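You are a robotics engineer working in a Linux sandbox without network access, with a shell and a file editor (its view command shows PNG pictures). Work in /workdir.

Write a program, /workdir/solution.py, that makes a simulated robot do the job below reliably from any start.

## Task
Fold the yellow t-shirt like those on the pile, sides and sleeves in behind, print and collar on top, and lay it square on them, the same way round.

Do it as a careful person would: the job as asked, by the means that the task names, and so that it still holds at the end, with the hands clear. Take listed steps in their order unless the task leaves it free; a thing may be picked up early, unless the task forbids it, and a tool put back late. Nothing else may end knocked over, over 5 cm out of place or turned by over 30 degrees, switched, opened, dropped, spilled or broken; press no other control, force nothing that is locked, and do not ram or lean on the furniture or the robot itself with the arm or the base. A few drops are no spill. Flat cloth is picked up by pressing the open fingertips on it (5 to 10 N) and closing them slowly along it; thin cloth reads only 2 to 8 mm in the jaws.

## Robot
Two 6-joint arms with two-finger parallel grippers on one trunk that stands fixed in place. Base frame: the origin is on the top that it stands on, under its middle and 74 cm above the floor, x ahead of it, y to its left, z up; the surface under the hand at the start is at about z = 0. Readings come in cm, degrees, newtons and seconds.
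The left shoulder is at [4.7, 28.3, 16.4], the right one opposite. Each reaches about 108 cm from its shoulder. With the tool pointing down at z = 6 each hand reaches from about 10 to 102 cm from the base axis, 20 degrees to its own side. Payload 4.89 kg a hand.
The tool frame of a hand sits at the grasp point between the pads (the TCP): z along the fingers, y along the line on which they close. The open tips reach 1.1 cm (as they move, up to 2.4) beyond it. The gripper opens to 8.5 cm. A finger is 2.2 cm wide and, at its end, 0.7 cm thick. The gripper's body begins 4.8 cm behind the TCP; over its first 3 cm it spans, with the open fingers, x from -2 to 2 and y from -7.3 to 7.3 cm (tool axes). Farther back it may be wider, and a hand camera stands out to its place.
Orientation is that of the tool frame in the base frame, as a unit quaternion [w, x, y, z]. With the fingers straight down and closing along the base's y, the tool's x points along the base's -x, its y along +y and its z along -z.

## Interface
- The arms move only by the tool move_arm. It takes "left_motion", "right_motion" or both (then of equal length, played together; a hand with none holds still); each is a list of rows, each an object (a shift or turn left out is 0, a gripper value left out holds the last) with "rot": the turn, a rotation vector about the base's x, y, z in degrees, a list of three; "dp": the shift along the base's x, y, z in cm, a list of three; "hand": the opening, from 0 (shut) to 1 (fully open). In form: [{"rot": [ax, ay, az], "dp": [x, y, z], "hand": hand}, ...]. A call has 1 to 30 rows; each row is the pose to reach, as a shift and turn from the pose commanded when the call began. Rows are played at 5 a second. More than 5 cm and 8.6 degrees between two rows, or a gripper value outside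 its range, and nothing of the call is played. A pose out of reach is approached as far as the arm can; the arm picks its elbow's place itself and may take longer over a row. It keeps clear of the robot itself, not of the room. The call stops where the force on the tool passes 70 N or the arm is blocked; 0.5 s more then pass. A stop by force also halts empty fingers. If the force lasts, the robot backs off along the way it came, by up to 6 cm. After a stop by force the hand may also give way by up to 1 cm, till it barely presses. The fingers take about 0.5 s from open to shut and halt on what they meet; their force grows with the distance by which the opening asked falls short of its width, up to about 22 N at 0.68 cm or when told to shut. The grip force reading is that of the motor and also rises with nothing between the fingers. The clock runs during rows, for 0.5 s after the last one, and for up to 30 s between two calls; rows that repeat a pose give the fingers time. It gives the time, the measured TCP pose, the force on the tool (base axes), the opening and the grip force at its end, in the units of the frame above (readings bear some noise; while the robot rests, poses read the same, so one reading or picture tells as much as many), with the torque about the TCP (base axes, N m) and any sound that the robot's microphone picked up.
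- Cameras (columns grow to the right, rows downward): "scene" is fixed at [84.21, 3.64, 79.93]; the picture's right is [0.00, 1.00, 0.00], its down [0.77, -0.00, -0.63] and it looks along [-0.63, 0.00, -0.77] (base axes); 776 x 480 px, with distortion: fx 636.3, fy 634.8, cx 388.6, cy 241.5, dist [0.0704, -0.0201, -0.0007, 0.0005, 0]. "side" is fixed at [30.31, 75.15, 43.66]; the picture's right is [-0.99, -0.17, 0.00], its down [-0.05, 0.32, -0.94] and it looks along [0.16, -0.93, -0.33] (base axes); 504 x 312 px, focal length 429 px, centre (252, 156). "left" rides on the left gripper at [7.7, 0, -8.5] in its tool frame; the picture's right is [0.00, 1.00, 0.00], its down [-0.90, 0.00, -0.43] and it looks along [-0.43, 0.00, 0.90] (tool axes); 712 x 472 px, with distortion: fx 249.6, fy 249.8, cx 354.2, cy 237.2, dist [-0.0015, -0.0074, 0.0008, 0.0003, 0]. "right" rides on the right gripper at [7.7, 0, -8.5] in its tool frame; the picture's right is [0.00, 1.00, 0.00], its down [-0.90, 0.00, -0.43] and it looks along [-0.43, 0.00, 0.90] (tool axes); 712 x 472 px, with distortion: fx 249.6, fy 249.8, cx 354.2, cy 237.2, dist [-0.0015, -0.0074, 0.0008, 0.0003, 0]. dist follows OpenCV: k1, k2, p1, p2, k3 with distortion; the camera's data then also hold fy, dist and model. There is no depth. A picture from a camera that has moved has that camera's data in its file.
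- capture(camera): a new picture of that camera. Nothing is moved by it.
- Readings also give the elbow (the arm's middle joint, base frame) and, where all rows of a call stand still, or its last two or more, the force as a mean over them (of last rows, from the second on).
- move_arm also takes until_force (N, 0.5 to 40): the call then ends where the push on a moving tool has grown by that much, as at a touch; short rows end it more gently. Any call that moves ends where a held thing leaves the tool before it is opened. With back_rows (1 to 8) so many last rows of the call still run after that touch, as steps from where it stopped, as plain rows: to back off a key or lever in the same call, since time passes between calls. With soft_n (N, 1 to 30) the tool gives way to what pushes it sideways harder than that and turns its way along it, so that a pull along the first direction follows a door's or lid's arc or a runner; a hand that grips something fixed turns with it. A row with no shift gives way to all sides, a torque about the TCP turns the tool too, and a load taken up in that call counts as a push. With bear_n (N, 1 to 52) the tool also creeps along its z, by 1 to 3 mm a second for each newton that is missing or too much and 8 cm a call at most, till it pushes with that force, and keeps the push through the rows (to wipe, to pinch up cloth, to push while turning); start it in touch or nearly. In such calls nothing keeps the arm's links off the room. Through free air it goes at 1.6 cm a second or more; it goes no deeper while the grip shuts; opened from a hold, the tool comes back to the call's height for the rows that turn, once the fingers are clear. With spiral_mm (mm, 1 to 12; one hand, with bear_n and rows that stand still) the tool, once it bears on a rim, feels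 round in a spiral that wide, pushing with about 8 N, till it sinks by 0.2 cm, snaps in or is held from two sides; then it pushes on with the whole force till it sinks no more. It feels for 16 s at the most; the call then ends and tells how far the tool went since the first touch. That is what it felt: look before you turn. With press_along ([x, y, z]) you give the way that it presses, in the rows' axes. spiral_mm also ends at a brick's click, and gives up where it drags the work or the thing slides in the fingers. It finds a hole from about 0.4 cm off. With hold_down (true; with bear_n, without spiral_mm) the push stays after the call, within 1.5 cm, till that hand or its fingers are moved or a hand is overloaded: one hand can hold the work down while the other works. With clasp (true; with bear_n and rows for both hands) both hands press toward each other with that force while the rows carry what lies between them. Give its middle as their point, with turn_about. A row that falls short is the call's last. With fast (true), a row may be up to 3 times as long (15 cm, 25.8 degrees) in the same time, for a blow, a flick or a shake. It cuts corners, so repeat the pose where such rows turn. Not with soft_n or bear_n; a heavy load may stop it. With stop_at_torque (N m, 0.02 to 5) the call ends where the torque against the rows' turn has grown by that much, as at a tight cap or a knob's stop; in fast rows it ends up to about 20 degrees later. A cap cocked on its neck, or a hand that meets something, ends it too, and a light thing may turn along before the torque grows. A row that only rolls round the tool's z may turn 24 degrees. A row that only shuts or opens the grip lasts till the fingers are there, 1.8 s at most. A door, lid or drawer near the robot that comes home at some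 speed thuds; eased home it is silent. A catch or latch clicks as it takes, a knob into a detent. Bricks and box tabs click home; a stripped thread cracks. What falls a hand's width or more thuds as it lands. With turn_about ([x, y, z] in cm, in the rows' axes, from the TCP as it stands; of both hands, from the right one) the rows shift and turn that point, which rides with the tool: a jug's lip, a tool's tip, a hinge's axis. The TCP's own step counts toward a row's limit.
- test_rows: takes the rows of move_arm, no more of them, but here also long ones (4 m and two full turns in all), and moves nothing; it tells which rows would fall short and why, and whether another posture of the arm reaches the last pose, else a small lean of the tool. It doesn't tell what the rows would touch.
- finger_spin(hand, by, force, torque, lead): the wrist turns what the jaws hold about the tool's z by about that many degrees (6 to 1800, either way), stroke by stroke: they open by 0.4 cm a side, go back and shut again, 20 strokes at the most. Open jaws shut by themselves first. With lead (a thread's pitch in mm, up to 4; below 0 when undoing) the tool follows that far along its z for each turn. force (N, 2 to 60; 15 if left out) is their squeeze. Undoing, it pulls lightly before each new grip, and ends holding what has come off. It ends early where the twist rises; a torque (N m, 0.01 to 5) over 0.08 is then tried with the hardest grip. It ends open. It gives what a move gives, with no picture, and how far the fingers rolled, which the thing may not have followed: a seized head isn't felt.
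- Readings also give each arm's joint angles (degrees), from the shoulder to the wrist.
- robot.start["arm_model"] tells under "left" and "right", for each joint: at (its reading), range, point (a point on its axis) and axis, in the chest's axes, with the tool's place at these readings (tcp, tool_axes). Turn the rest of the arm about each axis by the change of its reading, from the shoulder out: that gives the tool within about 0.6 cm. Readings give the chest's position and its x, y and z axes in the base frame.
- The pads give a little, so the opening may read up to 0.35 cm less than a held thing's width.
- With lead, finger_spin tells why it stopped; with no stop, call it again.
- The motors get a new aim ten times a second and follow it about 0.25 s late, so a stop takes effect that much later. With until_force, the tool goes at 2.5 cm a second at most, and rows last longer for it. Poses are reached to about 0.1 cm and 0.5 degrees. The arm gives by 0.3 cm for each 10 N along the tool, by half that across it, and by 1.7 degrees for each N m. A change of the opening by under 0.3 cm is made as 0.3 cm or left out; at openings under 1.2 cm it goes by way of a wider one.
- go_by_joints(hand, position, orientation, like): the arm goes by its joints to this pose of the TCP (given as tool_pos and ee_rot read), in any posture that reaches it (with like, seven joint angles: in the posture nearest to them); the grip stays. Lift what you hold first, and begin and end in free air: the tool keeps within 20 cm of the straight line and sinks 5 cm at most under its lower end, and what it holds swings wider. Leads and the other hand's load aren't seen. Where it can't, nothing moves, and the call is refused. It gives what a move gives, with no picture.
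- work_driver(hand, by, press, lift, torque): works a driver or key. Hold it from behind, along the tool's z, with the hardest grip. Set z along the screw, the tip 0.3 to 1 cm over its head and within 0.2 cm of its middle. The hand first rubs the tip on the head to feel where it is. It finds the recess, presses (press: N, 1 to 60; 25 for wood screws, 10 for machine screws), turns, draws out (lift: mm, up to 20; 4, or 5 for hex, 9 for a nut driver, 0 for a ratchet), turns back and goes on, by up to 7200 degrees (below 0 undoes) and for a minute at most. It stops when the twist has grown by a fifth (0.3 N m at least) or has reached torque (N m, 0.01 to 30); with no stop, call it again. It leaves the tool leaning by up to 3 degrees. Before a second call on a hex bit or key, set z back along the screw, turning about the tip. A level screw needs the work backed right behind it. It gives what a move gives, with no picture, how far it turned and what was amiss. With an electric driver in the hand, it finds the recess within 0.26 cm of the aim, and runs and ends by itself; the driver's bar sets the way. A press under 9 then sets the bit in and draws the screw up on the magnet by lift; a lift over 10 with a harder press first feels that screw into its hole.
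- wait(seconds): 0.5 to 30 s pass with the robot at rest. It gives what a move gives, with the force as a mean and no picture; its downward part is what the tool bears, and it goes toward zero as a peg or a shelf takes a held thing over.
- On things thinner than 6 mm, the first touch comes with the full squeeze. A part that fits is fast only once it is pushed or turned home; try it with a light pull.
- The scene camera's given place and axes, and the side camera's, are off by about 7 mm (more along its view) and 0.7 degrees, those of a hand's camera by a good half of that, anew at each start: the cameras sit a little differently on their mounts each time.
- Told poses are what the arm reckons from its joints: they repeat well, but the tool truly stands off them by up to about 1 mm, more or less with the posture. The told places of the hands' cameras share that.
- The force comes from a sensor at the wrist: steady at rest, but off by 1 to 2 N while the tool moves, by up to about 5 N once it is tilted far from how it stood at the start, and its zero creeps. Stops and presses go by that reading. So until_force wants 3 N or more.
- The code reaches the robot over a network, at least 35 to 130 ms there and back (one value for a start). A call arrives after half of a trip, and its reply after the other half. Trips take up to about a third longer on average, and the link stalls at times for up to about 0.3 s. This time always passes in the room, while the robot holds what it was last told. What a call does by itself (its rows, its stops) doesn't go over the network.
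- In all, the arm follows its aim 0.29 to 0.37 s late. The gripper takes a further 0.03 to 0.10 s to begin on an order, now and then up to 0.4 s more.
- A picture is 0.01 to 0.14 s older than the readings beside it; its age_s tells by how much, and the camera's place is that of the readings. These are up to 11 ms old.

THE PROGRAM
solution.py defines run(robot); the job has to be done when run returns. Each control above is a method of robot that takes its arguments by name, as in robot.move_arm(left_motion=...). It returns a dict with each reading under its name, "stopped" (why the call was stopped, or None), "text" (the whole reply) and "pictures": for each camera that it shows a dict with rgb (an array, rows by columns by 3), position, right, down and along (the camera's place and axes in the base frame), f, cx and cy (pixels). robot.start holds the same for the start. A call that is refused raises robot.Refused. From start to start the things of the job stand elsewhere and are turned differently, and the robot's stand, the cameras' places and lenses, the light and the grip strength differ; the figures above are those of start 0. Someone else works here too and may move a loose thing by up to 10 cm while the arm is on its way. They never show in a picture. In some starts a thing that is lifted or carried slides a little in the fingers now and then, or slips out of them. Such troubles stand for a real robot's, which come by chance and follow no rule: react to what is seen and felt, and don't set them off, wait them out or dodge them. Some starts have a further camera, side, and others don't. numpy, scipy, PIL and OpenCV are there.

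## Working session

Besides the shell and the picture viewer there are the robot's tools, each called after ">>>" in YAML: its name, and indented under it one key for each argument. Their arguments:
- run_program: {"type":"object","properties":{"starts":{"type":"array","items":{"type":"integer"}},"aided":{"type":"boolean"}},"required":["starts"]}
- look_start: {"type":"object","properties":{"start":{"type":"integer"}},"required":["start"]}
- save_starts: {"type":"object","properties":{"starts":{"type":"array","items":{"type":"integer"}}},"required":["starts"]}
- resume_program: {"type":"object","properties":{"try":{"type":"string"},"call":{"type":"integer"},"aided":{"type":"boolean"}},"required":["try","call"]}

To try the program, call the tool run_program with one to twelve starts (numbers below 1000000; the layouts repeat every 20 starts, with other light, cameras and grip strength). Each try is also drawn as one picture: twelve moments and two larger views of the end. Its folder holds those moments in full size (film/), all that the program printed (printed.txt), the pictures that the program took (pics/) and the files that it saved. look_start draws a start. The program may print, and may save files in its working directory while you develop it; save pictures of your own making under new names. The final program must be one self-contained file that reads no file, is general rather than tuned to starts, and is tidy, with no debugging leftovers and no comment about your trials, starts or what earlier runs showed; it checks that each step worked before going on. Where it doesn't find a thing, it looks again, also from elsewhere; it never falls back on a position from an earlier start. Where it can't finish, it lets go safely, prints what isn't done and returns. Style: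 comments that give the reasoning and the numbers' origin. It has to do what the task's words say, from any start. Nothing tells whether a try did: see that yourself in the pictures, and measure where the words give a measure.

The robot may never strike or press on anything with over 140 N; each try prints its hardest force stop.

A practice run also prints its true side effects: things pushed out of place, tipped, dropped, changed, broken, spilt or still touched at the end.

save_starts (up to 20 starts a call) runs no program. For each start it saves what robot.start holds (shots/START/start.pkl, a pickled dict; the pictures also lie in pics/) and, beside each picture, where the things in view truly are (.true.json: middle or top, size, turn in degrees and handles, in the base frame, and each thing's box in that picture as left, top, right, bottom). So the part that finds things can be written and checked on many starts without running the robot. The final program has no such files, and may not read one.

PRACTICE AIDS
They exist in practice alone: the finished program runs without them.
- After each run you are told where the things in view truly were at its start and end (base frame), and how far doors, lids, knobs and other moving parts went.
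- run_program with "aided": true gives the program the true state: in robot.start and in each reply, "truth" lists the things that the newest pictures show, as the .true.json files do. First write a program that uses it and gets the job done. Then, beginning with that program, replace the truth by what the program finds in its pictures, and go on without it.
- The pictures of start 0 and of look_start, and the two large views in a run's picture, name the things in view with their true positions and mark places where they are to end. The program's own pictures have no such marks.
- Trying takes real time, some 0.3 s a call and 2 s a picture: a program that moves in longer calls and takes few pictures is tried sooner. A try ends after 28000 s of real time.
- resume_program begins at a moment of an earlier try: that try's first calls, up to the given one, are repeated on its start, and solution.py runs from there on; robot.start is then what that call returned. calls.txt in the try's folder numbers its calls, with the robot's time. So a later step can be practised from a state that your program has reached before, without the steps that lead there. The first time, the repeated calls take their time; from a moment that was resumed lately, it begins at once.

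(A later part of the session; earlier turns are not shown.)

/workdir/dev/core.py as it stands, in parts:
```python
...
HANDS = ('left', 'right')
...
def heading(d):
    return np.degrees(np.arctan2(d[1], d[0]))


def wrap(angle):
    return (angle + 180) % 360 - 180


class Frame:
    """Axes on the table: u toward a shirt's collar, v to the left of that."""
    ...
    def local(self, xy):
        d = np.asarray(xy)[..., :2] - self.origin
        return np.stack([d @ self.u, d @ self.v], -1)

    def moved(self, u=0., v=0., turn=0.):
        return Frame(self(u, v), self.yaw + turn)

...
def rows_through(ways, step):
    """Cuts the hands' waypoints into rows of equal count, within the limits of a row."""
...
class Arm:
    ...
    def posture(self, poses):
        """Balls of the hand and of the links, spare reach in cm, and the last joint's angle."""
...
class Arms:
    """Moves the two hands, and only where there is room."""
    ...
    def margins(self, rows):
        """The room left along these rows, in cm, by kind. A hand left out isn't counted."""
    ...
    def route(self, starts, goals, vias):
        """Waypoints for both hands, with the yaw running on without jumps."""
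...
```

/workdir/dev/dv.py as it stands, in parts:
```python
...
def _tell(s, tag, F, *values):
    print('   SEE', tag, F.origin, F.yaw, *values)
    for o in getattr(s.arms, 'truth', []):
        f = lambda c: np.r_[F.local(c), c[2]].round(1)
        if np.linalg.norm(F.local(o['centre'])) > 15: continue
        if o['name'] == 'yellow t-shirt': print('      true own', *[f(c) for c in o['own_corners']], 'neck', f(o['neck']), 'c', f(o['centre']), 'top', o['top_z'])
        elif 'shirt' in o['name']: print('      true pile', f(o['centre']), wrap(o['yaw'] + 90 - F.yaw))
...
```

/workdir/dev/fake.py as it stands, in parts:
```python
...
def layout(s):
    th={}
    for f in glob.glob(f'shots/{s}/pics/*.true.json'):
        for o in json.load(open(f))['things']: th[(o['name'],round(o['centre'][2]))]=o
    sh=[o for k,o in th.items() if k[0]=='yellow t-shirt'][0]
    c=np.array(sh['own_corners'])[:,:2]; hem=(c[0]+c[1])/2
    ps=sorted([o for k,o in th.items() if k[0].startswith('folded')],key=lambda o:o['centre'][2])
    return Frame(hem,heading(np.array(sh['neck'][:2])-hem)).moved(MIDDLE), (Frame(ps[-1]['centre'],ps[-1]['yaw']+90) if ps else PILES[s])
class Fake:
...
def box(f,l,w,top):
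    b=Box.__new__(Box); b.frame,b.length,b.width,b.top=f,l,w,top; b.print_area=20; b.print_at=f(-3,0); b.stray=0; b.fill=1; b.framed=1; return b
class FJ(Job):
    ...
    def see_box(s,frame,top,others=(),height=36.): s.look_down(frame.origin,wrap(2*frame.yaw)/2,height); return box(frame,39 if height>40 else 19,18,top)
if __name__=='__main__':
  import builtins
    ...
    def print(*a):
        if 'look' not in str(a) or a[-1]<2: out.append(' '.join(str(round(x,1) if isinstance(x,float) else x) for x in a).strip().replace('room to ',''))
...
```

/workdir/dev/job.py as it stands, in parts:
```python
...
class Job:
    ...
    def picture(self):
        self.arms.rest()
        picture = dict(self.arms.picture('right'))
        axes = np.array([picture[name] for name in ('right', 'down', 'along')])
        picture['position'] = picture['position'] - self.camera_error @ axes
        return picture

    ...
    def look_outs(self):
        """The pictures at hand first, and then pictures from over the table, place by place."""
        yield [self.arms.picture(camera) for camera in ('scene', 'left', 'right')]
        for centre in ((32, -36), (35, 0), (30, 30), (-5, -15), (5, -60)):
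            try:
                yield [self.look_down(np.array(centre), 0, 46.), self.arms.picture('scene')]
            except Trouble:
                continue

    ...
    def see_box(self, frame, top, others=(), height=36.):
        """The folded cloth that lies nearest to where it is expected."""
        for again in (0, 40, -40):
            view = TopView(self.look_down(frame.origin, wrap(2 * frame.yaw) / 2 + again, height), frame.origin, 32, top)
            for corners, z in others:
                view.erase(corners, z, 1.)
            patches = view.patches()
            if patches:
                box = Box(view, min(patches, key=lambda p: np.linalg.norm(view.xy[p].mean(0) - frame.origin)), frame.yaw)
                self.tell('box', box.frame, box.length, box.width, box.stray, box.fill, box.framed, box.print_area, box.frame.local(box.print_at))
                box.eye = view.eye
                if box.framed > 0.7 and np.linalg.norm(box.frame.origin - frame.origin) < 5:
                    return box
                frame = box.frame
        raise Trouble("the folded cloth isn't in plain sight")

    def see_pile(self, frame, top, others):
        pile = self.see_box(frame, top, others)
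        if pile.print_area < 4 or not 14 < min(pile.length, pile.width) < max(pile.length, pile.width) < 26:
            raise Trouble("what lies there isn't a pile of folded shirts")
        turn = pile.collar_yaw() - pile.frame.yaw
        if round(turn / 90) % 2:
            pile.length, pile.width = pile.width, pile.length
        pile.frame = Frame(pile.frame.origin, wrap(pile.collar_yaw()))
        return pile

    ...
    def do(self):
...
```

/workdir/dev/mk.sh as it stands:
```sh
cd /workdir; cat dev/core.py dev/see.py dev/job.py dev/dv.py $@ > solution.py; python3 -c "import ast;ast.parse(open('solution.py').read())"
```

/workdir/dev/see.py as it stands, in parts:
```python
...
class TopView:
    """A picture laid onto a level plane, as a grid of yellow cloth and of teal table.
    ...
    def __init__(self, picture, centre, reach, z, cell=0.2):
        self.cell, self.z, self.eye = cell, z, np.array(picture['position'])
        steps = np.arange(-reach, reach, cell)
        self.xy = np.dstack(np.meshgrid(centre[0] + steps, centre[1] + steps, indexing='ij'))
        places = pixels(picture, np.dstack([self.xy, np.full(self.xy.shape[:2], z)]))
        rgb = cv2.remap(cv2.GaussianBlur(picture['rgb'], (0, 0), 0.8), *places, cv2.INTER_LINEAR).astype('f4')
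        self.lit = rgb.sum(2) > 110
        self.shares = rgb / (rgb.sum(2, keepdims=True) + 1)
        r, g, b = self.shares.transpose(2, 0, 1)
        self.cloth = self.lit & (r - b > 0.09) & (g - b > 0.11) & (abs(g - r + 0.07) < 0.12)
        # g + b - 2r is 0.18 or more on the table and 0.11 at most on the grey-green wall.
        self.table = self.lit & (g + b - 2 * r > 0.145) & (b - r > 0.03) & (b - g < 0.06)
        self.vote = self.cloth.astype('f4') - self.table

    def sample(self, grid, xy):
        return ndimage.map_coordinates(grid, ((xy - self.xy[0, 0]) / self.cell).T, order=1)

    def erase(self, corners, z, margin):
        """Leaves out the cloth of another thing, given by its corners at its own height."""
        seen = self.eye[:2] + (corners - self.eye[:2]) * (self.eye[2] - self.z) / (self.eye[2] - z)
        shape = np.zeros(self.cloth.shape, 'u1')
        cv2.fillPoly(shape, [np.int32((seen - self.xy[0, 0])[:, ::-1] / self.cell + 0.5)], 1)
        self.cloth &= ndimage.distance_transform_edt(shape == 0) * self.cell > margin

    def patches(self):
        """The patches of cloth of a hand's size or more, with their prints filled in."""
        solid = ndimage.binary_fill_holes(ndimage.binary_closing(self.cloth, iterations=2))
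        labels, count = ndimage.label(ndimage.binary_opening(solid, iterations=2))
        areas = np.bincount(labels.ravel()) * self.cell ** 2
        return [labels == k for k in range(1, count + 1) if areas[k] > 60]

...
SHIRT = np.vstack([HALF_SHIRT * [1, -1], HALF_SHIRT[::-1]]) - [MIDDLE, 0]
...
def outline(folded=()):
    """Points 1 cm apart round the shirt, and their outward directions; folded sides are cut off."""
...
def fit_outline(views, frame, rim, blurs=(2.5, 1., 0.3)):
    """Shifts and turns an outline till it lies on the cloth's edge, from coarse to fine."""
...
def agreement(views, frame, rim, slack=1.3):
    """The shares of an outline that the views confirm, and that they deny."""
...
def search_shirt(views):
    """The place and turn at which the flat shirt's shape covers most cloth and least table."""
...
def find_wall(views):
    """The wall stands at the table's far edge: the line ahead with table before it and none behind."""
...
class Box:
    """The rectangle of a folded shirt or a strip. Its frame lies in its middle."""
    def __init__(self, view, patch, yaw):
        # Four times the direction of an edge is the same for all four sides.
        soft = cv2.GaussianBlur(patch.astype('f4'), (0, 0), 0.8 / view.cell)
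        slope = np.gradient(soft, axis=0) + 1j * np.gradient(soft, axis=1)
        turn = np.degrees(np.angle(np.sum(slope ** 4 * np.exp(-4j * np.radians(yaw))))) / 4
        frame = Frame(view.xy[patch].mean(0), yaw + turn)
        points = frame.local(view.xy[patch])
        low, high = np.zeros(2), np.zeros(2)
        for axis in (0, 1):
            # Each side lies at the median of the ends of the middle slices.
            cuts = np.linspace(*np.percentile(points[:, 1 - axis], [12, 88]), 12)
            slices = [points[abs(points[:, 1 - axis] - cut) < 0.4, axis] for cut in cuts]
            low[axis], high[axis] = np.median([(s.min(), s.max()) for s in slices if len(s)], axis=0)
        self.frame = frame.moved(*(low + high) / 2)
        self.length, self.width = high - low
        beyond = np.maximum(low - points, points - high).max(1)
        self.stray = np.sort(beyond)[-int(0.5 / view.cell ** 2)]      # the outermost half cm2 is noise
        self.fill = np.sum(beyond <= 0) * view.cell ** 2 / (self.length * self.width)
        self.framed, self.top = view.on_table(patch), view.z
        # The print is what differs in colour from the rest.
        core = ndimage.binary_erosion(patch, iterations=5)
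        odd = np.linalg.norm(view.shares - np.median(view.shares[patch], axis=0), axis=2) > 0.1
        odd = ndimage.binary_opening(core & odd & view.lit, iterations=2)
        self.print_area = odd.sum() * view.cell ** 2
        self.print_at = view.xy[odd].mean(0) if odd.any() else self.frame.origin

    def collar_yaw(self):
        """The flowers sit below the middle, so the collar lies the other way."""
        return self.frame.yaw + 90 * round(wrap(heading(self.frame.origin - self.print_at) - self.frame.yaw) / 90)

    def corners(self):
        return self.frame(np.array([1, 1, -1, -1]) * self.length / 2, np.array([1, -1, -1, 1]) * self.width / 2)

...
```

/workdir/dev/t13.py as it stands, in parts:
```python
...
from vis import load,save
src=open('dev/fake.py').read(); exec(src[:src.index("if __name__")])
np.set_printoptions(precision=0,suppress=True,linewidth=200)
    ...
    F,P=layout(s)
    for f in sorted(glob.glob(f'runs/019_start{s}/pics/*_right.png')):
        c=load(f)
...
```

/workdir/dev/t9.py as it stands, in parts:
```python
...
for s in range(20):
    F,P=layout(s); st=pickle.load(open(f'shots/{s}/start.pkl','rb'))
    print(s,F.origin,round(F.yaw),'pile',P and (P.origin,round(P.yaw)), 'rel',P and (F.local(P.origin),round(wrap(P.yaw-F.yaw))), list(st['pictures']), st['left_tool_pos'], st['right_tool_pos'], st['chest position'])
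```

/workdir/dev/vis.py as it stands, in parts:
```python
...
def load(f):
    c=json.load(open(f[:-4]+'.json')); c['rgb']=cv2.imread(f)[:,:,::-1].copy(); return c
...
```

View /workdir/pics/m.png

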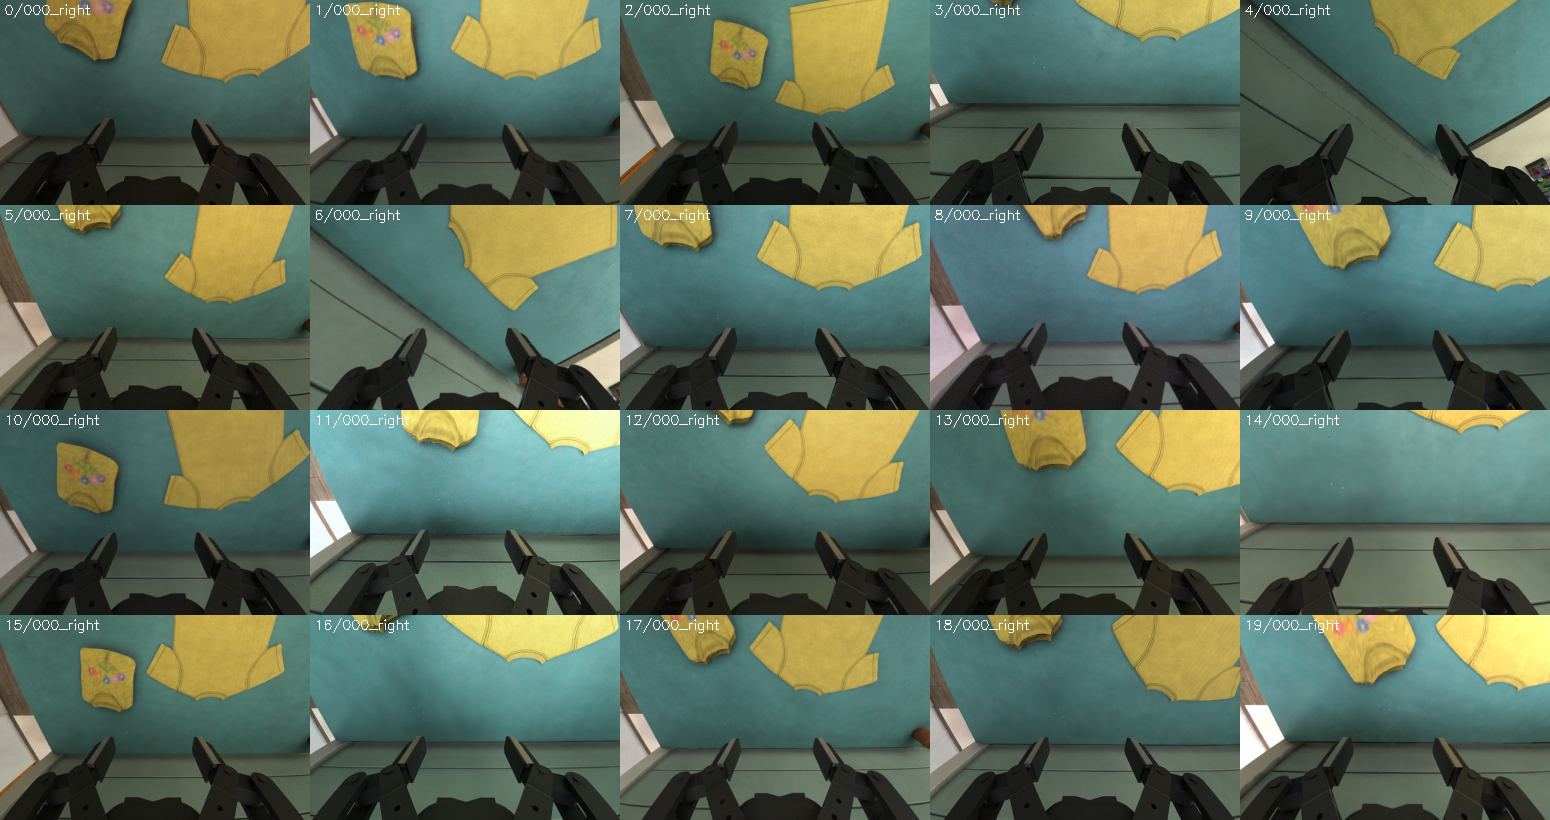

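```bash
cd /workdir; python3 - <<'E'
s=open('dev/see.py').read()
a=s.index("        self.lit = rgb.sum(2) > 110"); b=s.index("        self.vote = ")
s=s[:a]+'''        self.lit = rgb.sum(2) > 110
        r, g, b = (rgb / (rgb.sum(2, keepdims=True) + 1)).transpose(2, 0, 1)
        # In glare the yellow burns out to white, while the table still lacks red.
        burnt = rgb[..., :2].min(2) > 240
        self.cloth = self.lit & (r - b > 0.09) & (g - b > 0.11) & (abs(g - r + 0.07) < 0.12) | burnt
        # g + b - 2r is 0.18 or more on the table and 0.11 at most on the grey-green wall.
        least = np.interp(rgb[..., 1], [190, 245], [0.145, 0.05])
        self.table = self.lit & ~burnt & (g + b - 2 * r > least) & (b - r > least / 5) & (b - g < 0.06)
        # b - g is -0.14 or less on plain yellow, and near or over 0 on the flowers.
        self.printed = self.lit & ~burnt & (b - g > -0.08)
'''+s[b:]
a=s.index("        # The print is what differs"); b=s.index("    def corners(self)")
s=s[:a]+'''        self.eye = view.eye
        self.print = view.xy[ndimage.binary_opening(view.printed & ndimage.binary_erosion(patch, iterations=5), iterations=2)]
        self.print_area = len(self.print) * view.cell ** 2

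    def face_collar(self):
        """Turns the frame to the collar: the row of flowers runs across, below the middle."""
        def fit(turn):
            u, v = self.frame.moved(turn=turn).local(self.print).T
            return v.std() - u.std() - u.mean()

        turn = max((0, 90, 180, -90), key=fit)
        self.frame = Frame(self.frame.origin, wrap(self.frame.yaw + turn))
        if turn % 180:
            self.length, self.width = self.width, self.length

'''+s[b:]
open('dev/see.py','w').write(s)

s=open('dev/job.py').read()
s=s.replace('''        turn = pile.collar_yaw() - pile.frame.yaw
        if round(turn / 90) % 2:
            pile.length, pile.width = pile.width, pile.length
        pile.frame = Frame(pile.frame.origin, wrap(pile.collar_yaw()))
''','''        pile.face_collar()
''').replace("box.print_area, box.frame.local(box.print_at))\n                box.eye = view.eye","box.print_area)")
open('dev/job.py','w').write(s)
E
cat > dev/t14.py <<'E'
import sys,glob; sys.path.insert(0,'dev')
from vis import load,save
src=open('dev/fake.py').read(); exec(src[:src.index("if __name__")])
for s in (0,1,2,3,5,7,8,9,10,11,12,13):
    F,P=layout(s); o=[]
    for f in sorted(glob.glob(f'runs/019_start{s}/pics/*_right.png')):
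        c=load(f)
        if c['position'][2]>30 and np.linalg.norm(np.array(c['position'][:2])-P.origin)<9:
            v=TopView(c,P.origin,32,4.1); v.erase(F(*SHIRT.T),0.3,1); p=min(v.patches(),key=lambda p:np.linalg.norm(v.xy[p].mean(0)-P.origin)); b=Box(v,p,0); b.face_collar(); l=b.frame.local(b.print)
            o.append(f'{wrap(b.frame.yaw-P.yaw):.0f} a{b.print_area:.0f} m{l.mean(0)} s{l.std(0)} fr{b.framed:.2f}')
        if c['position'][2]>44 and len(o)<3 and np.linalg.norm(np.array(c['position'][:2])-F.origin)<3:
            v=TopView(c,F.origin,42,0.3,0.25); G=fit_outline([v],F,outline(),(5.,2.5,1.,0.3)); o.append(str(np.array(agreement([v],G,outline()))*100))
    print(s,*o,sep=' | ')
for s in list(range(20))+list(range(20,240,20)):
    st=pickle.load(open(f'shots/{s}/start.pkl','rb')); F,P=layout(s)
    views=[TopView(c,(30,0),80,0.3,0.8) for k,c in st['pictures'].items() if k!='side']
    G=search_shirt(views); G=fit_outline(views,G,outline(),(2.5,1.)); w=find_wall([TopView(st['pictures'][h],(30,0),80,0,0.8) for h in HANDS])
    print(s,F.local(G.origin),round(wrap(G.yaw-F.yaw),1),np.round(agreement(views,G,outline(),2),2)*100,round(heading(w[0])),round(w[1]),end=' || ')
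E
python3 dev/t14.py
```

```text
0 | -1 a13 m[-2.   2.3] s[1.1 2. ] fr0.99 | [92.2  0. ] | [91.6  0. ] | -1 a13 m[-1.9  2.1] s[1.1 2.3] fr0.97 | 0 a14 m[-2.5  2.2] s[1.  2.6] fr0.96
1 | -0 a15 m[-1.9  2.1] s[1.  2.3] fr1.00 | [94.2  0. ] | [94.2  0. ] | -1 a15 m[-1.9  2. ] s[1.  2.3] fr1.00 | 0 a18 m[-2.8  1.3] s[1.1 3.3] fr1.00
2 | -1 a11 m[-1.7  2.3] s[1.1 2. ] fr1.00 | [94.2  0. ] | [94.2  0. ] | -1 a11 m[-1.9  2.4] s[1.1 2. ] fr1.00 | 0 a13 m[-2.1  1.9] s[0.9 2.2] fr1.00
3 | -1 a15 m[-1.9  2.2] s[1.1 2.3] fr1.00 | [90.9  0. ] | [90.9  0. ] | -1 a16 m[-1.9  2.2] s[1.1 2.2] fr1.00 | -85 a19 m[-3.1  1.4] s[1.1 3.7] fr1.00
5 | -1 a11 m[-2.1  2.6] s[1.1 2. ] fr0.97 | [92.2  0. ] | [92.2  0. ] | -1 a10 m[-1.9  2.5] s[1.1 2. ] fr0.97 | -0 a13 m[-2.2  1.9] s[1.  2.7] fr0.96
7 | -1 a16 m[-1.9  1.8] s[1.1 2.6] fr1.00 | [93.5  0. ] | [94.2  0. ] | -1 a16 m[-1.9  1.9] s[1.1 2.6] fr1.00 | -1 a19 m[-2.4  1.1] s[1.1 3.6] fr1.00
8 | -0 a18 m[-2.2  1.5] s[1.1 2.9] fr0.95 | -0 a20 m[-2.   1.2] s[1.1 3. ] fr1.00 | [93.5  0. ]
9 | -0 a18 m[-2.   1.9] s[1.1 2.7] fr1.00 | [83.1  0.6] | [84.4  0.6] | -0 a17 m[-1.9  1.9] s[1.1 2.7] fr1.00 | -86 a20 m[-2.9  0.5] s[1.1 3.8] fr1.00
10 | -0 a14 m[-1.9  1.9] s[1.  2.4] fr1.00 | [93.5  0. ] | [93.5  0. ] | -1 a15 m[-1.9  2. ] s[1.1 2.3] fr1.00 | -2 a1 m[-3.4 -2.6] s[0.6 0.4] fr0.81
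11 | -1 a16 m[-2.   1.9] s[1.  2.5] fr1.00 | [92.9  0. ] | [93.5  0. ]
12 | -1 a16 m[-1.8  1.7] s[1.  2.6] fr0.91 | [89.6  0. ] | [91.6  0. ] | -1 a16 m[-1.9  1.9] s[1.1 2.5] fr0.92 | -92 a18 m[-2.6  1.1] s[1.1 3.5] fr0.85
13 | -0 a12 m[-2.   2.5] s[1.1 2. ] fr1.00 | [94.2  0. ] | [94.2  0. ] | -0 a13 m[-1.9  2.4] s[1.  1.9] fr1.00 | -1 a14 m[-2.3  2. ] s[1.  2.8] fr1.00
0 [-0.   0.5] -1.3 [92.  1.] 0 83 || 1 [-0.8 -0.3] 0.2 [99.  0.] 0 84 || 2 [-0.  -0.1] -0.4 [95.  1.] -1 83 || 3 [-0.2 -1.3] -1.2 [61.  3.] 0 73 || 4 [-0.4  0.1] 0.4 [92.  1.] -45 53 || 5 [ 0.  -0.4] -0.1 [98.  1.] -1 83 || 6 [0.1 0. ] -0.1 [66.  0.] -45 58 || 7 [ 0.7 -0.2] 0.3 [74.  2.] 0 84 || 8 [0.6 0.1] -0.4 [97.  2.] 0 83 || 9 [ 0.4 -0.3] -0.2 [82.  1.] 1 73 || 10 [-0.1  0.6] -0.2 [80.  2.] 0 82 || 11 [ 0.5 -0.4] -0.1 [62.  7.] 0 78 || 12 [ 0.6 -0.2] 0.7 [95.  0.] 0 83 || 13 [ 0.1 -0.3] 0.4 [69. 10.] 0 77 || 14 [-0.2 -0.3] -0.5 [61.  8.] 0 78 || 15 [-0.3 -0.2] 0.3 [98.  2.] 0 83 || 16 [-0.4 -1. ] -0.2 [86.  1.] 0 83 || 17 [-0.2 -0.5] 1.1 [99.  0.] 0 83 || 18 [0.  0.2] -0.2 [75.  1.] 0 78 || 19 [-0.3 -0.2] -0.8 [91.  1.] 0 83 || 20 [-0.  -0.6] 0.7 [86.  1.] -1 83 || 40 [-0.2  0. ] -0.2 [94.  0.] 0 82 || 60 [ 0.6 -0.2] -0.3 [96.  1.] 0 83 || 80 [-1.1 -1.5] -1.0 [53.  1.] 0 83 || 100 [ 0.8 -0.2] 0.1 [94.  1.] 0 83 || 120 [-0.  -0.3] -0.2 [95.  1.] 1 83 || 140 [-0.5 -0.3] -0.4 [77.  1.] 0 83 || 160 [ 0.  -1.5] 1.1 [95.  1.] 0 83 || 180 [-0.1 -0. ] -0.3 [98.  1.] 0 84 || 200 [-0.9 -0. ] -0.2 [76.  0.] 0 82 || 220 [0.5 0.6] -1.0 [90.  1.] 0 83 || 
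```

```bash
cd /workdir; python3 - <<'E'
src=open('dev/fake.py').read(); exec(src[:src.index("if __name__")])
j=FJ(Fake(4)); j.F,j.P=layout(4)
old=Arms.plan_travel
def pt(s,a,b):
    try: return old(s,a,b)
    except Trouble:
        print(a,b); r=rows_through(s.route(a,b,[]),4.); print({k:round(v,1) for k,v in s.margins(r).items()}); print(r['right'][::4], s.arm['right'].posture(r['right'])[4]); raise
Arms.plan_travel=pt
try: j.do()
except Exception as e: print(e)
E
```

```text
   wall (array([ 0.7, -0.7]), 52.89158723275364)
   room to look 3.0
   room to look 3.0
{'left': array([28., 36., 22.,  0.,  0.,  0.,  3.]), 'right': array([ -21.5,  -10. ,   24.1, -155. ,    7.3,    3.4,    8.5])} {'left': array([28., 36., 22.,  0.,  0.,  0.,  3.]), 'right': array([  20. ,    3.6,   34.1, -142.9,    6.4,    4.8,    8.5])}
{'left reach': 7.5, 'left wrist': 37.9, 'left own arm': 10.7, 'left table': 38.9, 'left mast': 9.8, 'left wall': 52.3, 'left pile': 99.0, 'right reach': 22.8, 'right wrist': 3.2, 'right own arm': 27.4, 'right table': 45.9, 'right mast': -3.6, 'right wall': 2.1, 'right pile': 99.0, 'other arm': 12.4}
[[ -18.1   -8.9   25.  -154.     7.2    3.5    8.5]
 [  -4.2   -4.3   28.3 -150.     6.9    4.     8.5]
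 [   9.6    0.2   31.6 -145.9    6.6    4.5    8.5]] [ 93.8 100.3 106.9 113.6 120.3 126.8 133.1 139.1 144.7 149.9 154.6 159. ]
no free way for the arms
```

```bash
cd /workdir; grep -B3 -A4 POOR runs/019_start9/log.txt | cut -c1-200; for s in 0 1 2 3 5 7 8 9 12 13; do echo "== $s"; grep -A1 'SEE box' runs/019_start$s/log.txt | grep -B1 'true own' | grep -v '^--' | paste - - | sed 's/ \+/ /g; s/SEE box \[[^]]*\]//; s/true own//' | cut -c1-190; done
```

```text
[128.5] pinch | l [ 28.1   0.5   1.8 -66. ] F[ 0.2 -0.2  0.2] w7.24 | r [ 33.8 -12.4   1.8 114. ] F[-0.1 -0.9 -0.4] w7.31
[130.0] pinch | l [ 28.1   0.4   0.9 -66.1] F[-2.5  0.9  5.1] w7.28 | r [ 33.8 -12.4   0.8 113.6] F[-3.3 -2.1  5.5] w7.38
[132.6] go | l [ 30.7   1.6   0.7 -66. ] F[-1.5 -0.2  7.9] w0.53 | r [ 36.4 -11.2   0.5 114.1] F[-2.3 -2.   7.2] w0.77
   POOR PINCH
[135.3] handle | l [ 39.6   5.6  19.3 -66. ] F[-0.1 -0.5 -0.4] w0.49 | r [ 45.3  -7.2  19.2 114.1] F[-0.5  0.   0. ] w0.66
[137.4] handle | l [ 24.3  -1.4  19.5 -66. ] F[ 0.1  0.1 -0.4] w0.49 | r [ 29.9 -14.1  19.6 113.6] F[ 0.1  0.4 -0.1] w0.66
[141.7] handle | l [ 41.1   6.3   1.3 -66.4] F[-0.1 -1.1  1.6] w0.49 | r [ 46.9  -6.5   1.2 114.2] F[0.2 1.7 3.3] w0.66
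[144.4] go | l [ 45.6   8.3  11.9 -66.1] F[ 0.  -0.2 -1.7] w3.01 | r [ 51.3  -4.5  11.9 114.3] F[ 0.   1.  -0.3] w3.01
== 0
  12.04 38.01 17.83 0.72 0.99 0.92 0.0 [0. 0.]	  [-18.5 -4.3 1.7] [-18.5 4.3 1. ] [11. -3.9 0.6] [11.9 3.1 1.2] neck [18.9 0.5 0.2] c [ 1.2 -0.1 0.7] top 2.7
  13.36 19.49 18.03 0.53 0.97 0.94 0.0 [0. 0.]	  [ 7.8 -3.8 0.7] [6.9 4.9 1.1] [ 1.6 -3.7 0.5] [2.8 3.1 0.9] neck [9.5 0.4 0.2] c [-1. 0.2 1.2] top 3.5
  147.41 19.44 17.96 0.5 0.97 0.96 0.0 [0. 0.]	  [ 7.9 -3.8 0.6] [7. 4.8 0.8] [ 1.9 -3.6 0.5] [2.7 3. 0.9] neck [9.6 0.4 0.2] c [-0.9 0.1 1.1] top 3.4
  324.61 17.9 17.69 0.26 0.98 0.87 13.0 [-2.21 1.31]	  [8.6 4.1 1.7] [ 7.3 -5. 1.3] [1.3 4.1 1.4] [ 1.6 -3.6 1. ] neck [ 8.7 -0.5 0.7] c [-0.4 -0.1 1.1] top 3.3
  -27.82 17.08 17.56 0.26 0.98 0.96 13.24 [-2.34 1.61]	  [8.8 5.3 5.2] [ 8.3 -5.5 5.6] [1.4 4.1 5.7] [ 1.8 -2.6 4.8] neck [ 8.5 -0.4 4.8] c [-0.5 0.2 5.5] top 8.1
== 1
  9.0 37.76 17.54 0.57 0.98 0.99 0.0 [0. 0.]	  [-18.7 -4.3 1.7] [-18.6 4.2 1.6] [10.5 -3.9 1.1] [11.2 4. 1.4] neck [18.8 0.7 0.2] c [1. 0.1 0.7] top 2.8
  8.34 18.88 17.97 0.6 0.98 1.0 0.0 [0. 0.]	  [ 8.2 -4.8 0.8] [8.3 4.6 0.7] [ 1.3 -3.9 0.7] [2.1 4. 0.9] neck [9.6 0.7 0.2] c [-0.8 0.2 1.2] top 3.3
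  166.35 18.8 17.96 0.58 0.97 0.99 0.0 [0. 0.]	  [ 8.2 -4.8 0.7] [8.2 4.3 0.6] [ 1.5 -3.9 0.6] [2. 3.9 0.9] neck [9.5 0.6 0.2] c [-0.7 0.1 1.1] top 3.3
  343.67 17.92 17.32 0.31 0.98 1.0 13.48 [-2.57 1.85]	  [8. 4.9 1.1] [ 8.7 -4.5 1.7] [0.8 4.4 1.8] [ 1.4 -3.5 0.9] neck [ 8.5 -0.3 1. ] c [-0.7 0. 1.2] top 3.3
  -5.96 17.09 17.37 0.2 0.97 1.0 14.76 [-2.61 1.1 ]	  [8.5 5.5 5. ] [ 8.9 -4.3 5.8] [0.7 4.3 5.4] [ 1.2 -3.2 5.1] neck [ 8.2 -0.1 4.7] c [-0.4 0.1 5.6] top 8.5
== 2
  8.18 37.9 17.19 0.62 0.98 1.0 0.0 [0. 0.]	  [-18.5 -3.9 1.7] [-18.5 3.9 1.5] [12.2 -0.2 1.2] [10.9 3. 1.7] neck [18.9 1.4 0.2] c [1.2 0.2 0.8] top 4.6
  8.76 19.2 17.86 0.66 0.97 1.0 0.0 [0. 0.]	  [ 7.9 -4.9 0.6] [8. 5.1 1. ] [ 3.1 -0.4 1.1] [1.7 3. 1.3] neck [9.7 1. 0.2] c [-0.7 0.3 1.3] top 3.5
  156.56 19.02 17.73 0.54 0.96 1.0 0.0 [0. 0.]	  [ 7.9 -5.1 0.6] [7.5 5.1 0.8] [ 2.9 -0.5 1.2] [1.3 2.8 1.3] neck [9.5 1. 0.2] c [-0.8 0.1 1.2] top 3.2
  334.69 17.82 16.87 0.27 0.98 1.0 13.92 [-2.14 0.75]	  [8.6 5.3 1.2] [ 8.7 -4.7 1.3] [2.8 0.5 1. ] [ 1.7 -2.7 1.3] neck [ 8.4 -1. 0.9] c [-0.3 0.1 1.3] top 3.9
  -16.95 17.12 16.23 0.61 0.97 1.0 12.28 [-2.01 1.08]	  [8.5 5.6 5.2] [ 9. -5.4 5.1] [3.1 0.8 5. ] [ 2. -2.2 5.5] neck [ 8.3 -1. 5.2] c [-0.3 0.1 5.5] top 8.0
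== 3
  2.3 38.2 17.92 0.71 0.99 1.0 0.0 [0. 0.]	  [-18.5 -5. 2.3] [-18.6 4.5 1.5] [10.6 -3.2 1.6] [11.2 3.7 1.6] neck [18.9 0.4 0.2] c [1.1 0.1 0.7] top 2.8
  1.57 19.7 18.22 0.73 0.98 1.0 0.0 [0. 0.]	  [ 7.5 -4.2 0.6] [7.5 4.6 1.2] [ 1.7 -3.2 1.3] [2.4 3.6 0.9] neck [9.9 0.5 0.2] c [-0.8 0.1 1.2] top 3.7
  204.47 19.83 17.91 0.64 0.97 1.0 0.0 [0. 0.]	  [ 7.2 -4. 0.6] [7.3 4.4 0.8] [ 1.3 -3.3 1.5] [2.2 3.4 0.9] neck [9.8 0.5 0.2] c [-1. 0.1 1.1] top 3.6
  384.04 18.25 17.32 0.37 0.97 1.0 11.64 [-2.85 2.27]	  [7.8 4.6 1.4] [ 7.2 -4.5 2.5] [0.7 3.9 1.9] [ 2.3 -2.8 0.8] neck [ 8. -0.1 2.3] c [-0.5 0.1 1.4] top 4.8
  -57.84 16.07 17.85 0.72 0.97 1.0 14.4 [-2.79 1.78]	  [8.9 4.3 5. ] [ 6.5 -4.7 5.6] [1.5 3.1 6.1] [ 2.1 -3.2 4.9] neck [ 8.1 -1. 4.8] c [-0. -0.2 5.8] top 9.0
== 5
  -0.96 38.11 17.69 0.64 0.98 0.99 0.0 [0. 0.]	  [-18.7 -4.7 1.1] [-18.6 4.4 1.4] [10. -3.4 1.2] [11.2 3.8 2. ] neck [18.9 0.9 0.2] c [1. 0.1 0.7] top 3.7
  -0.83 20.02 18.29 0.64 0.97 0.94 0.0 [0. 0.]	  [ 7.3 -5.2 0.7] [7.4 4.6 0.9] [ 1.1 -3.4 1. ] [1.9 4.3 1. ] neck [9.8 0.8 0.2] c [-1.2 0.3 1.2] top 3.4
  206.02 19.94 18.14 0.59 0.97 0.96 0.0 [0. 0.]	  [ 7.4 -5.3 0.6] [7.4 4.3 0.7] [ 1.2 -3.5 0.9] [1.8 4. 0.9] neck [9.9 0.7 0.2] c [-1.1 0.2 1.1] top 3.4
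  387.85 17.9 17.67 0.13 0.98 0.96 12.88 [-2.13 0.58]	  [7.6 4.6 1.5] [ 8. -4.2 1.6] [0.4 4.6 1.3] [ 1.4 -3.9 1. ] neck [ 8.8 -0.5 1.5] c [-0.6 -0.1 1.2] top 4.3
  11.68 17.06 16.91 0.41 0.97 0.97 13.28 [-2.12 1.37]	  [8.6 5. 5.1] [ 8. -4.5 5. ] [0.3 4.7 5.8] [ 1.2 -3.7 5.5] neck [ 8.5 -0.3 4.8] c [-0.4 0.2 5.6] top 8.1
== 7
  9.01 38.23 18.01 0.7 0.99 1.0 0.0 [0. 0.]	  [-18.4 -4.6 2.2] [-18.6 4.1 1.6] [10.5 -4. 1.2] [11.3 3.8 1.7] neck [19. 0.2 0.2] c [ 1.3 -0.1 0.7] top 3.0
  10.23 19.93 18.5 0.66 0.97 1.0 0.0 [0. 0.]	  [ 7.2 -4.7 0.7] [7.6 4.4 1.1] [ 1.3 -4. 0.9] [2.4 3.8 0.9] neck [10.1 -0.1 0.2] c [-0.8 -0.1 1.2] top 3.4
  176.5 19.66 18.2 0.74 0.98 1.0 0.0 [0. 0.]	  [ 6.9 -4.5 0.6] [7. 4.6 0.7] [ 1.2 -3.7 0.7] [2. 4.1 0.9] neck [9.6 0.1 0.2] c [-1.1 0.3 1.1] top 3.2
  357.51 17.97 17.81 0.44 0.98 1.0 14.28 [-1.94 1.62]	  [8.4 4.5 1.1] [ 7.7 -4.7 1.5] [1.1 4. 1.6] [ 2.4 -3.8 0.9] neck [ 9.3 -0.3 1.1] c [-0.4 -0.1 1.2] top 4.0
  -4.6 17.37 18.06 0.57 0.97 1.0 13.36 [-2.12 1.29]	  [8.4 5.3 5.1] [ 7.9 -4.7 5.1] [1.3 3.6 5.3] [ 2.6 -2.6 4.7] neck [ 8.9 -0.1 4.9] c [-0.3 -0.2 5.5] top 8.2
== 8
  8.6 37.41 17.24 0.64 0.99 0.96 0.0 [0. 0.]	  [-18.5 -4.7 2.5] [-18.6 4. 1.8] [10.7 -4.1 1.1] [11.6 3.7 1.5] neck [19.1 0.4 0.2] c [1.3 0.1 0.7] top 2.5
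  9.87 18.65 17.17 0.55 0.97 1.0 0.0 [0. 0.]	  [ 8.1 -4.3 0.8] [8.1 3.8 0.7] [ 1.2 -4.1 1. ] [2.4 3.6 0.9] neck [9.6 0. 0.2] c [-0.8 0.1 1.2] top 3.9
== 9
  8.14 38.45 17.5 0.97 0.98 1.0 0.0 [0. 0.]	  [-18.5 -4.7 1.1] [-17.9 4.2 1. ] [12.7 -2.3 0.6] [10.9 2.3 1.7] neck [19. 0.5 0.2] c [1.4 0.1 0.8] top 3.9
  9.45 20.27 18.46 0.54 0.97 1.0 0.0 [0. 0.]	  [ 7.5 -5.3 0.6] [7.5 3.9 0.8] [ 4. -2.8 0.5] [2.3 2.2 1.6] neck [10.4 -0.2 0.2] c [-0.5 -0.1 1.2] top 3.8
  203.96 20.23 18.03 0.49 0.97 1.0 0.0 [0. 0.]	  [ 6.7 -4.8 0.6] [6.8 4.3 0.8] [ 3.3 -2.3 0.5] [1.7 2.6 1.3] neck [9.8 0.3 0.2] c [-1.2 0.4 1.2] top 3.8
  385.58 18.17 18.04 0.24 0.98 1.0 14.84 [-2.07 1.65]	  [7.3 4.6 1.8] [ 7.6 -4. 1.3] [3.4 2.7 1.1] [ 1.6 -2.7 1. ] neck [ 9.4 -0.5 1.3] c [ 0. -0.2 1.2] top 3.7
  -67.15 17.0 18.35 0.38 0.95 1.0 13.92 [-2.55 0.98]	  [9.3 5.3 5.1] [ 7.8 -4. 5.1] [3.5 2.9 6.2] [ 1.4 -1.6 5.7] neck [ 8.4 -0.5 4.9] c [ 0.1 -0. 5.8] top 9.6
== 12
  -16.06 38.1 18.53 0.62 0.98 0.9 0.0 [0. 0.]	  [-18.9 -5. 1.7] [-18.9 4.9 1.1] [ 9.7 -2.5 1.2] [11.1 3.2 1.7] neck [18.7 0.5 0.2] c [ 0.9 -0. 0.7] top 2.9
  -15.84 19.73 18.77 0.6 0.97 0.95 0.0 [0. 0.]	  [ 7.9 -5.1 0.7] [7.7 5.5 0.8] [ 0.8 -2.6 1. ] [2.3 3.2 1.2] neck [9.7 0.2 0.2] c [-1. 0. 1.2] top 4.8
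  127.3 19.58 18.54 0.57 0.97 0.96 0.0 [0. 0.]	  [ 8. -4.9 0.6] [7.8 5.6 0.7] [ 1.2 -2.5 0.8] [2.5 3.1 0.9] neck [9.8 0.2 0.2] c [-0.8 0.1 1.1] top 4.5
  308.89 17.89 18.46 0.14 0.98 0.93 12.56 [-2.08 2.49]	  [7.6 4.6 1.2] [ 7.4 -5.4 2.2] [1. 3. 1.3] [ 2.1 -2.8 0.7] neck [ 8.9 -0.4 1. ] c [-0.4 0. 1.2] top 4.2
  -118.3 16.66 18.29 0.41 0.97 0.85 9.76 [-2.28 2.12]	  [8.2 5.2 5.1] [ 8. -6. 5.] [1.1 1.8 5. ] [ 2. -1.2 4.7] neck [ 8.5 -0.5 4.7] c [-0.4 0.1 5.5] top 8.6
== 13
  -7.21 38.09 18.34 0.63 0.98 1.0 0.0 [0. 0.]	  [-18.5 -5.3 2.4] [-18.8 4.6 1.1] [10.4 -3.8 1.2] [11.2 3.5 1.7] neck [18.8 0.3 0.2] c [ 1. -0.1 0.7] top 2.9
  -7.04 19.52 18.88 0.77 0.97 1.0 0.0 [0. 0.]	  [ 8.1 -5.1 0.6] [7.8 5.3 1. ] [ 1.4 -3.7 1. ] [2.4 3.7 1.1] neck [9.8 0.5 0.2] c [-0.8 0.1 1.2] top 3.6
  195.05 19.71 18.36 0.63 0.97 1.0 0.0 [0. 0.]	  [ 7.9 -4.9 0.6] [8. 5. 0.8] [ 1.5 -3.5 0.6] [2.5 3.5 0.9] neck [10. 0.5 0.2] c [-0.7 0.3 1.1] top 3.4
  376.58 17.88 18.16 0.15 0.98 0.99 12.44 [-1.93 1.94]	  [8.3 4.7 1.6] [ 8. -5.1 1.6] [1.2 3.9 1.4] [ 2.4 -3.3 0.8] neck [ 9. -0.9 1. ] c [-0.4 -0.1 1.2] top 4.0
  5.96 17.27 17.93 0.38 0.98 1.0 12.16 [-2.15 1.37]	  [8.5 5.4 5.2] [ 8.6 -6.5 5. ] [2. 2.7 5.1] [ 2.5 -1.8 4.7] neck [ 8.7 -0.6 5. ] c [-0.4 0. 5.5] top 8.3
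```

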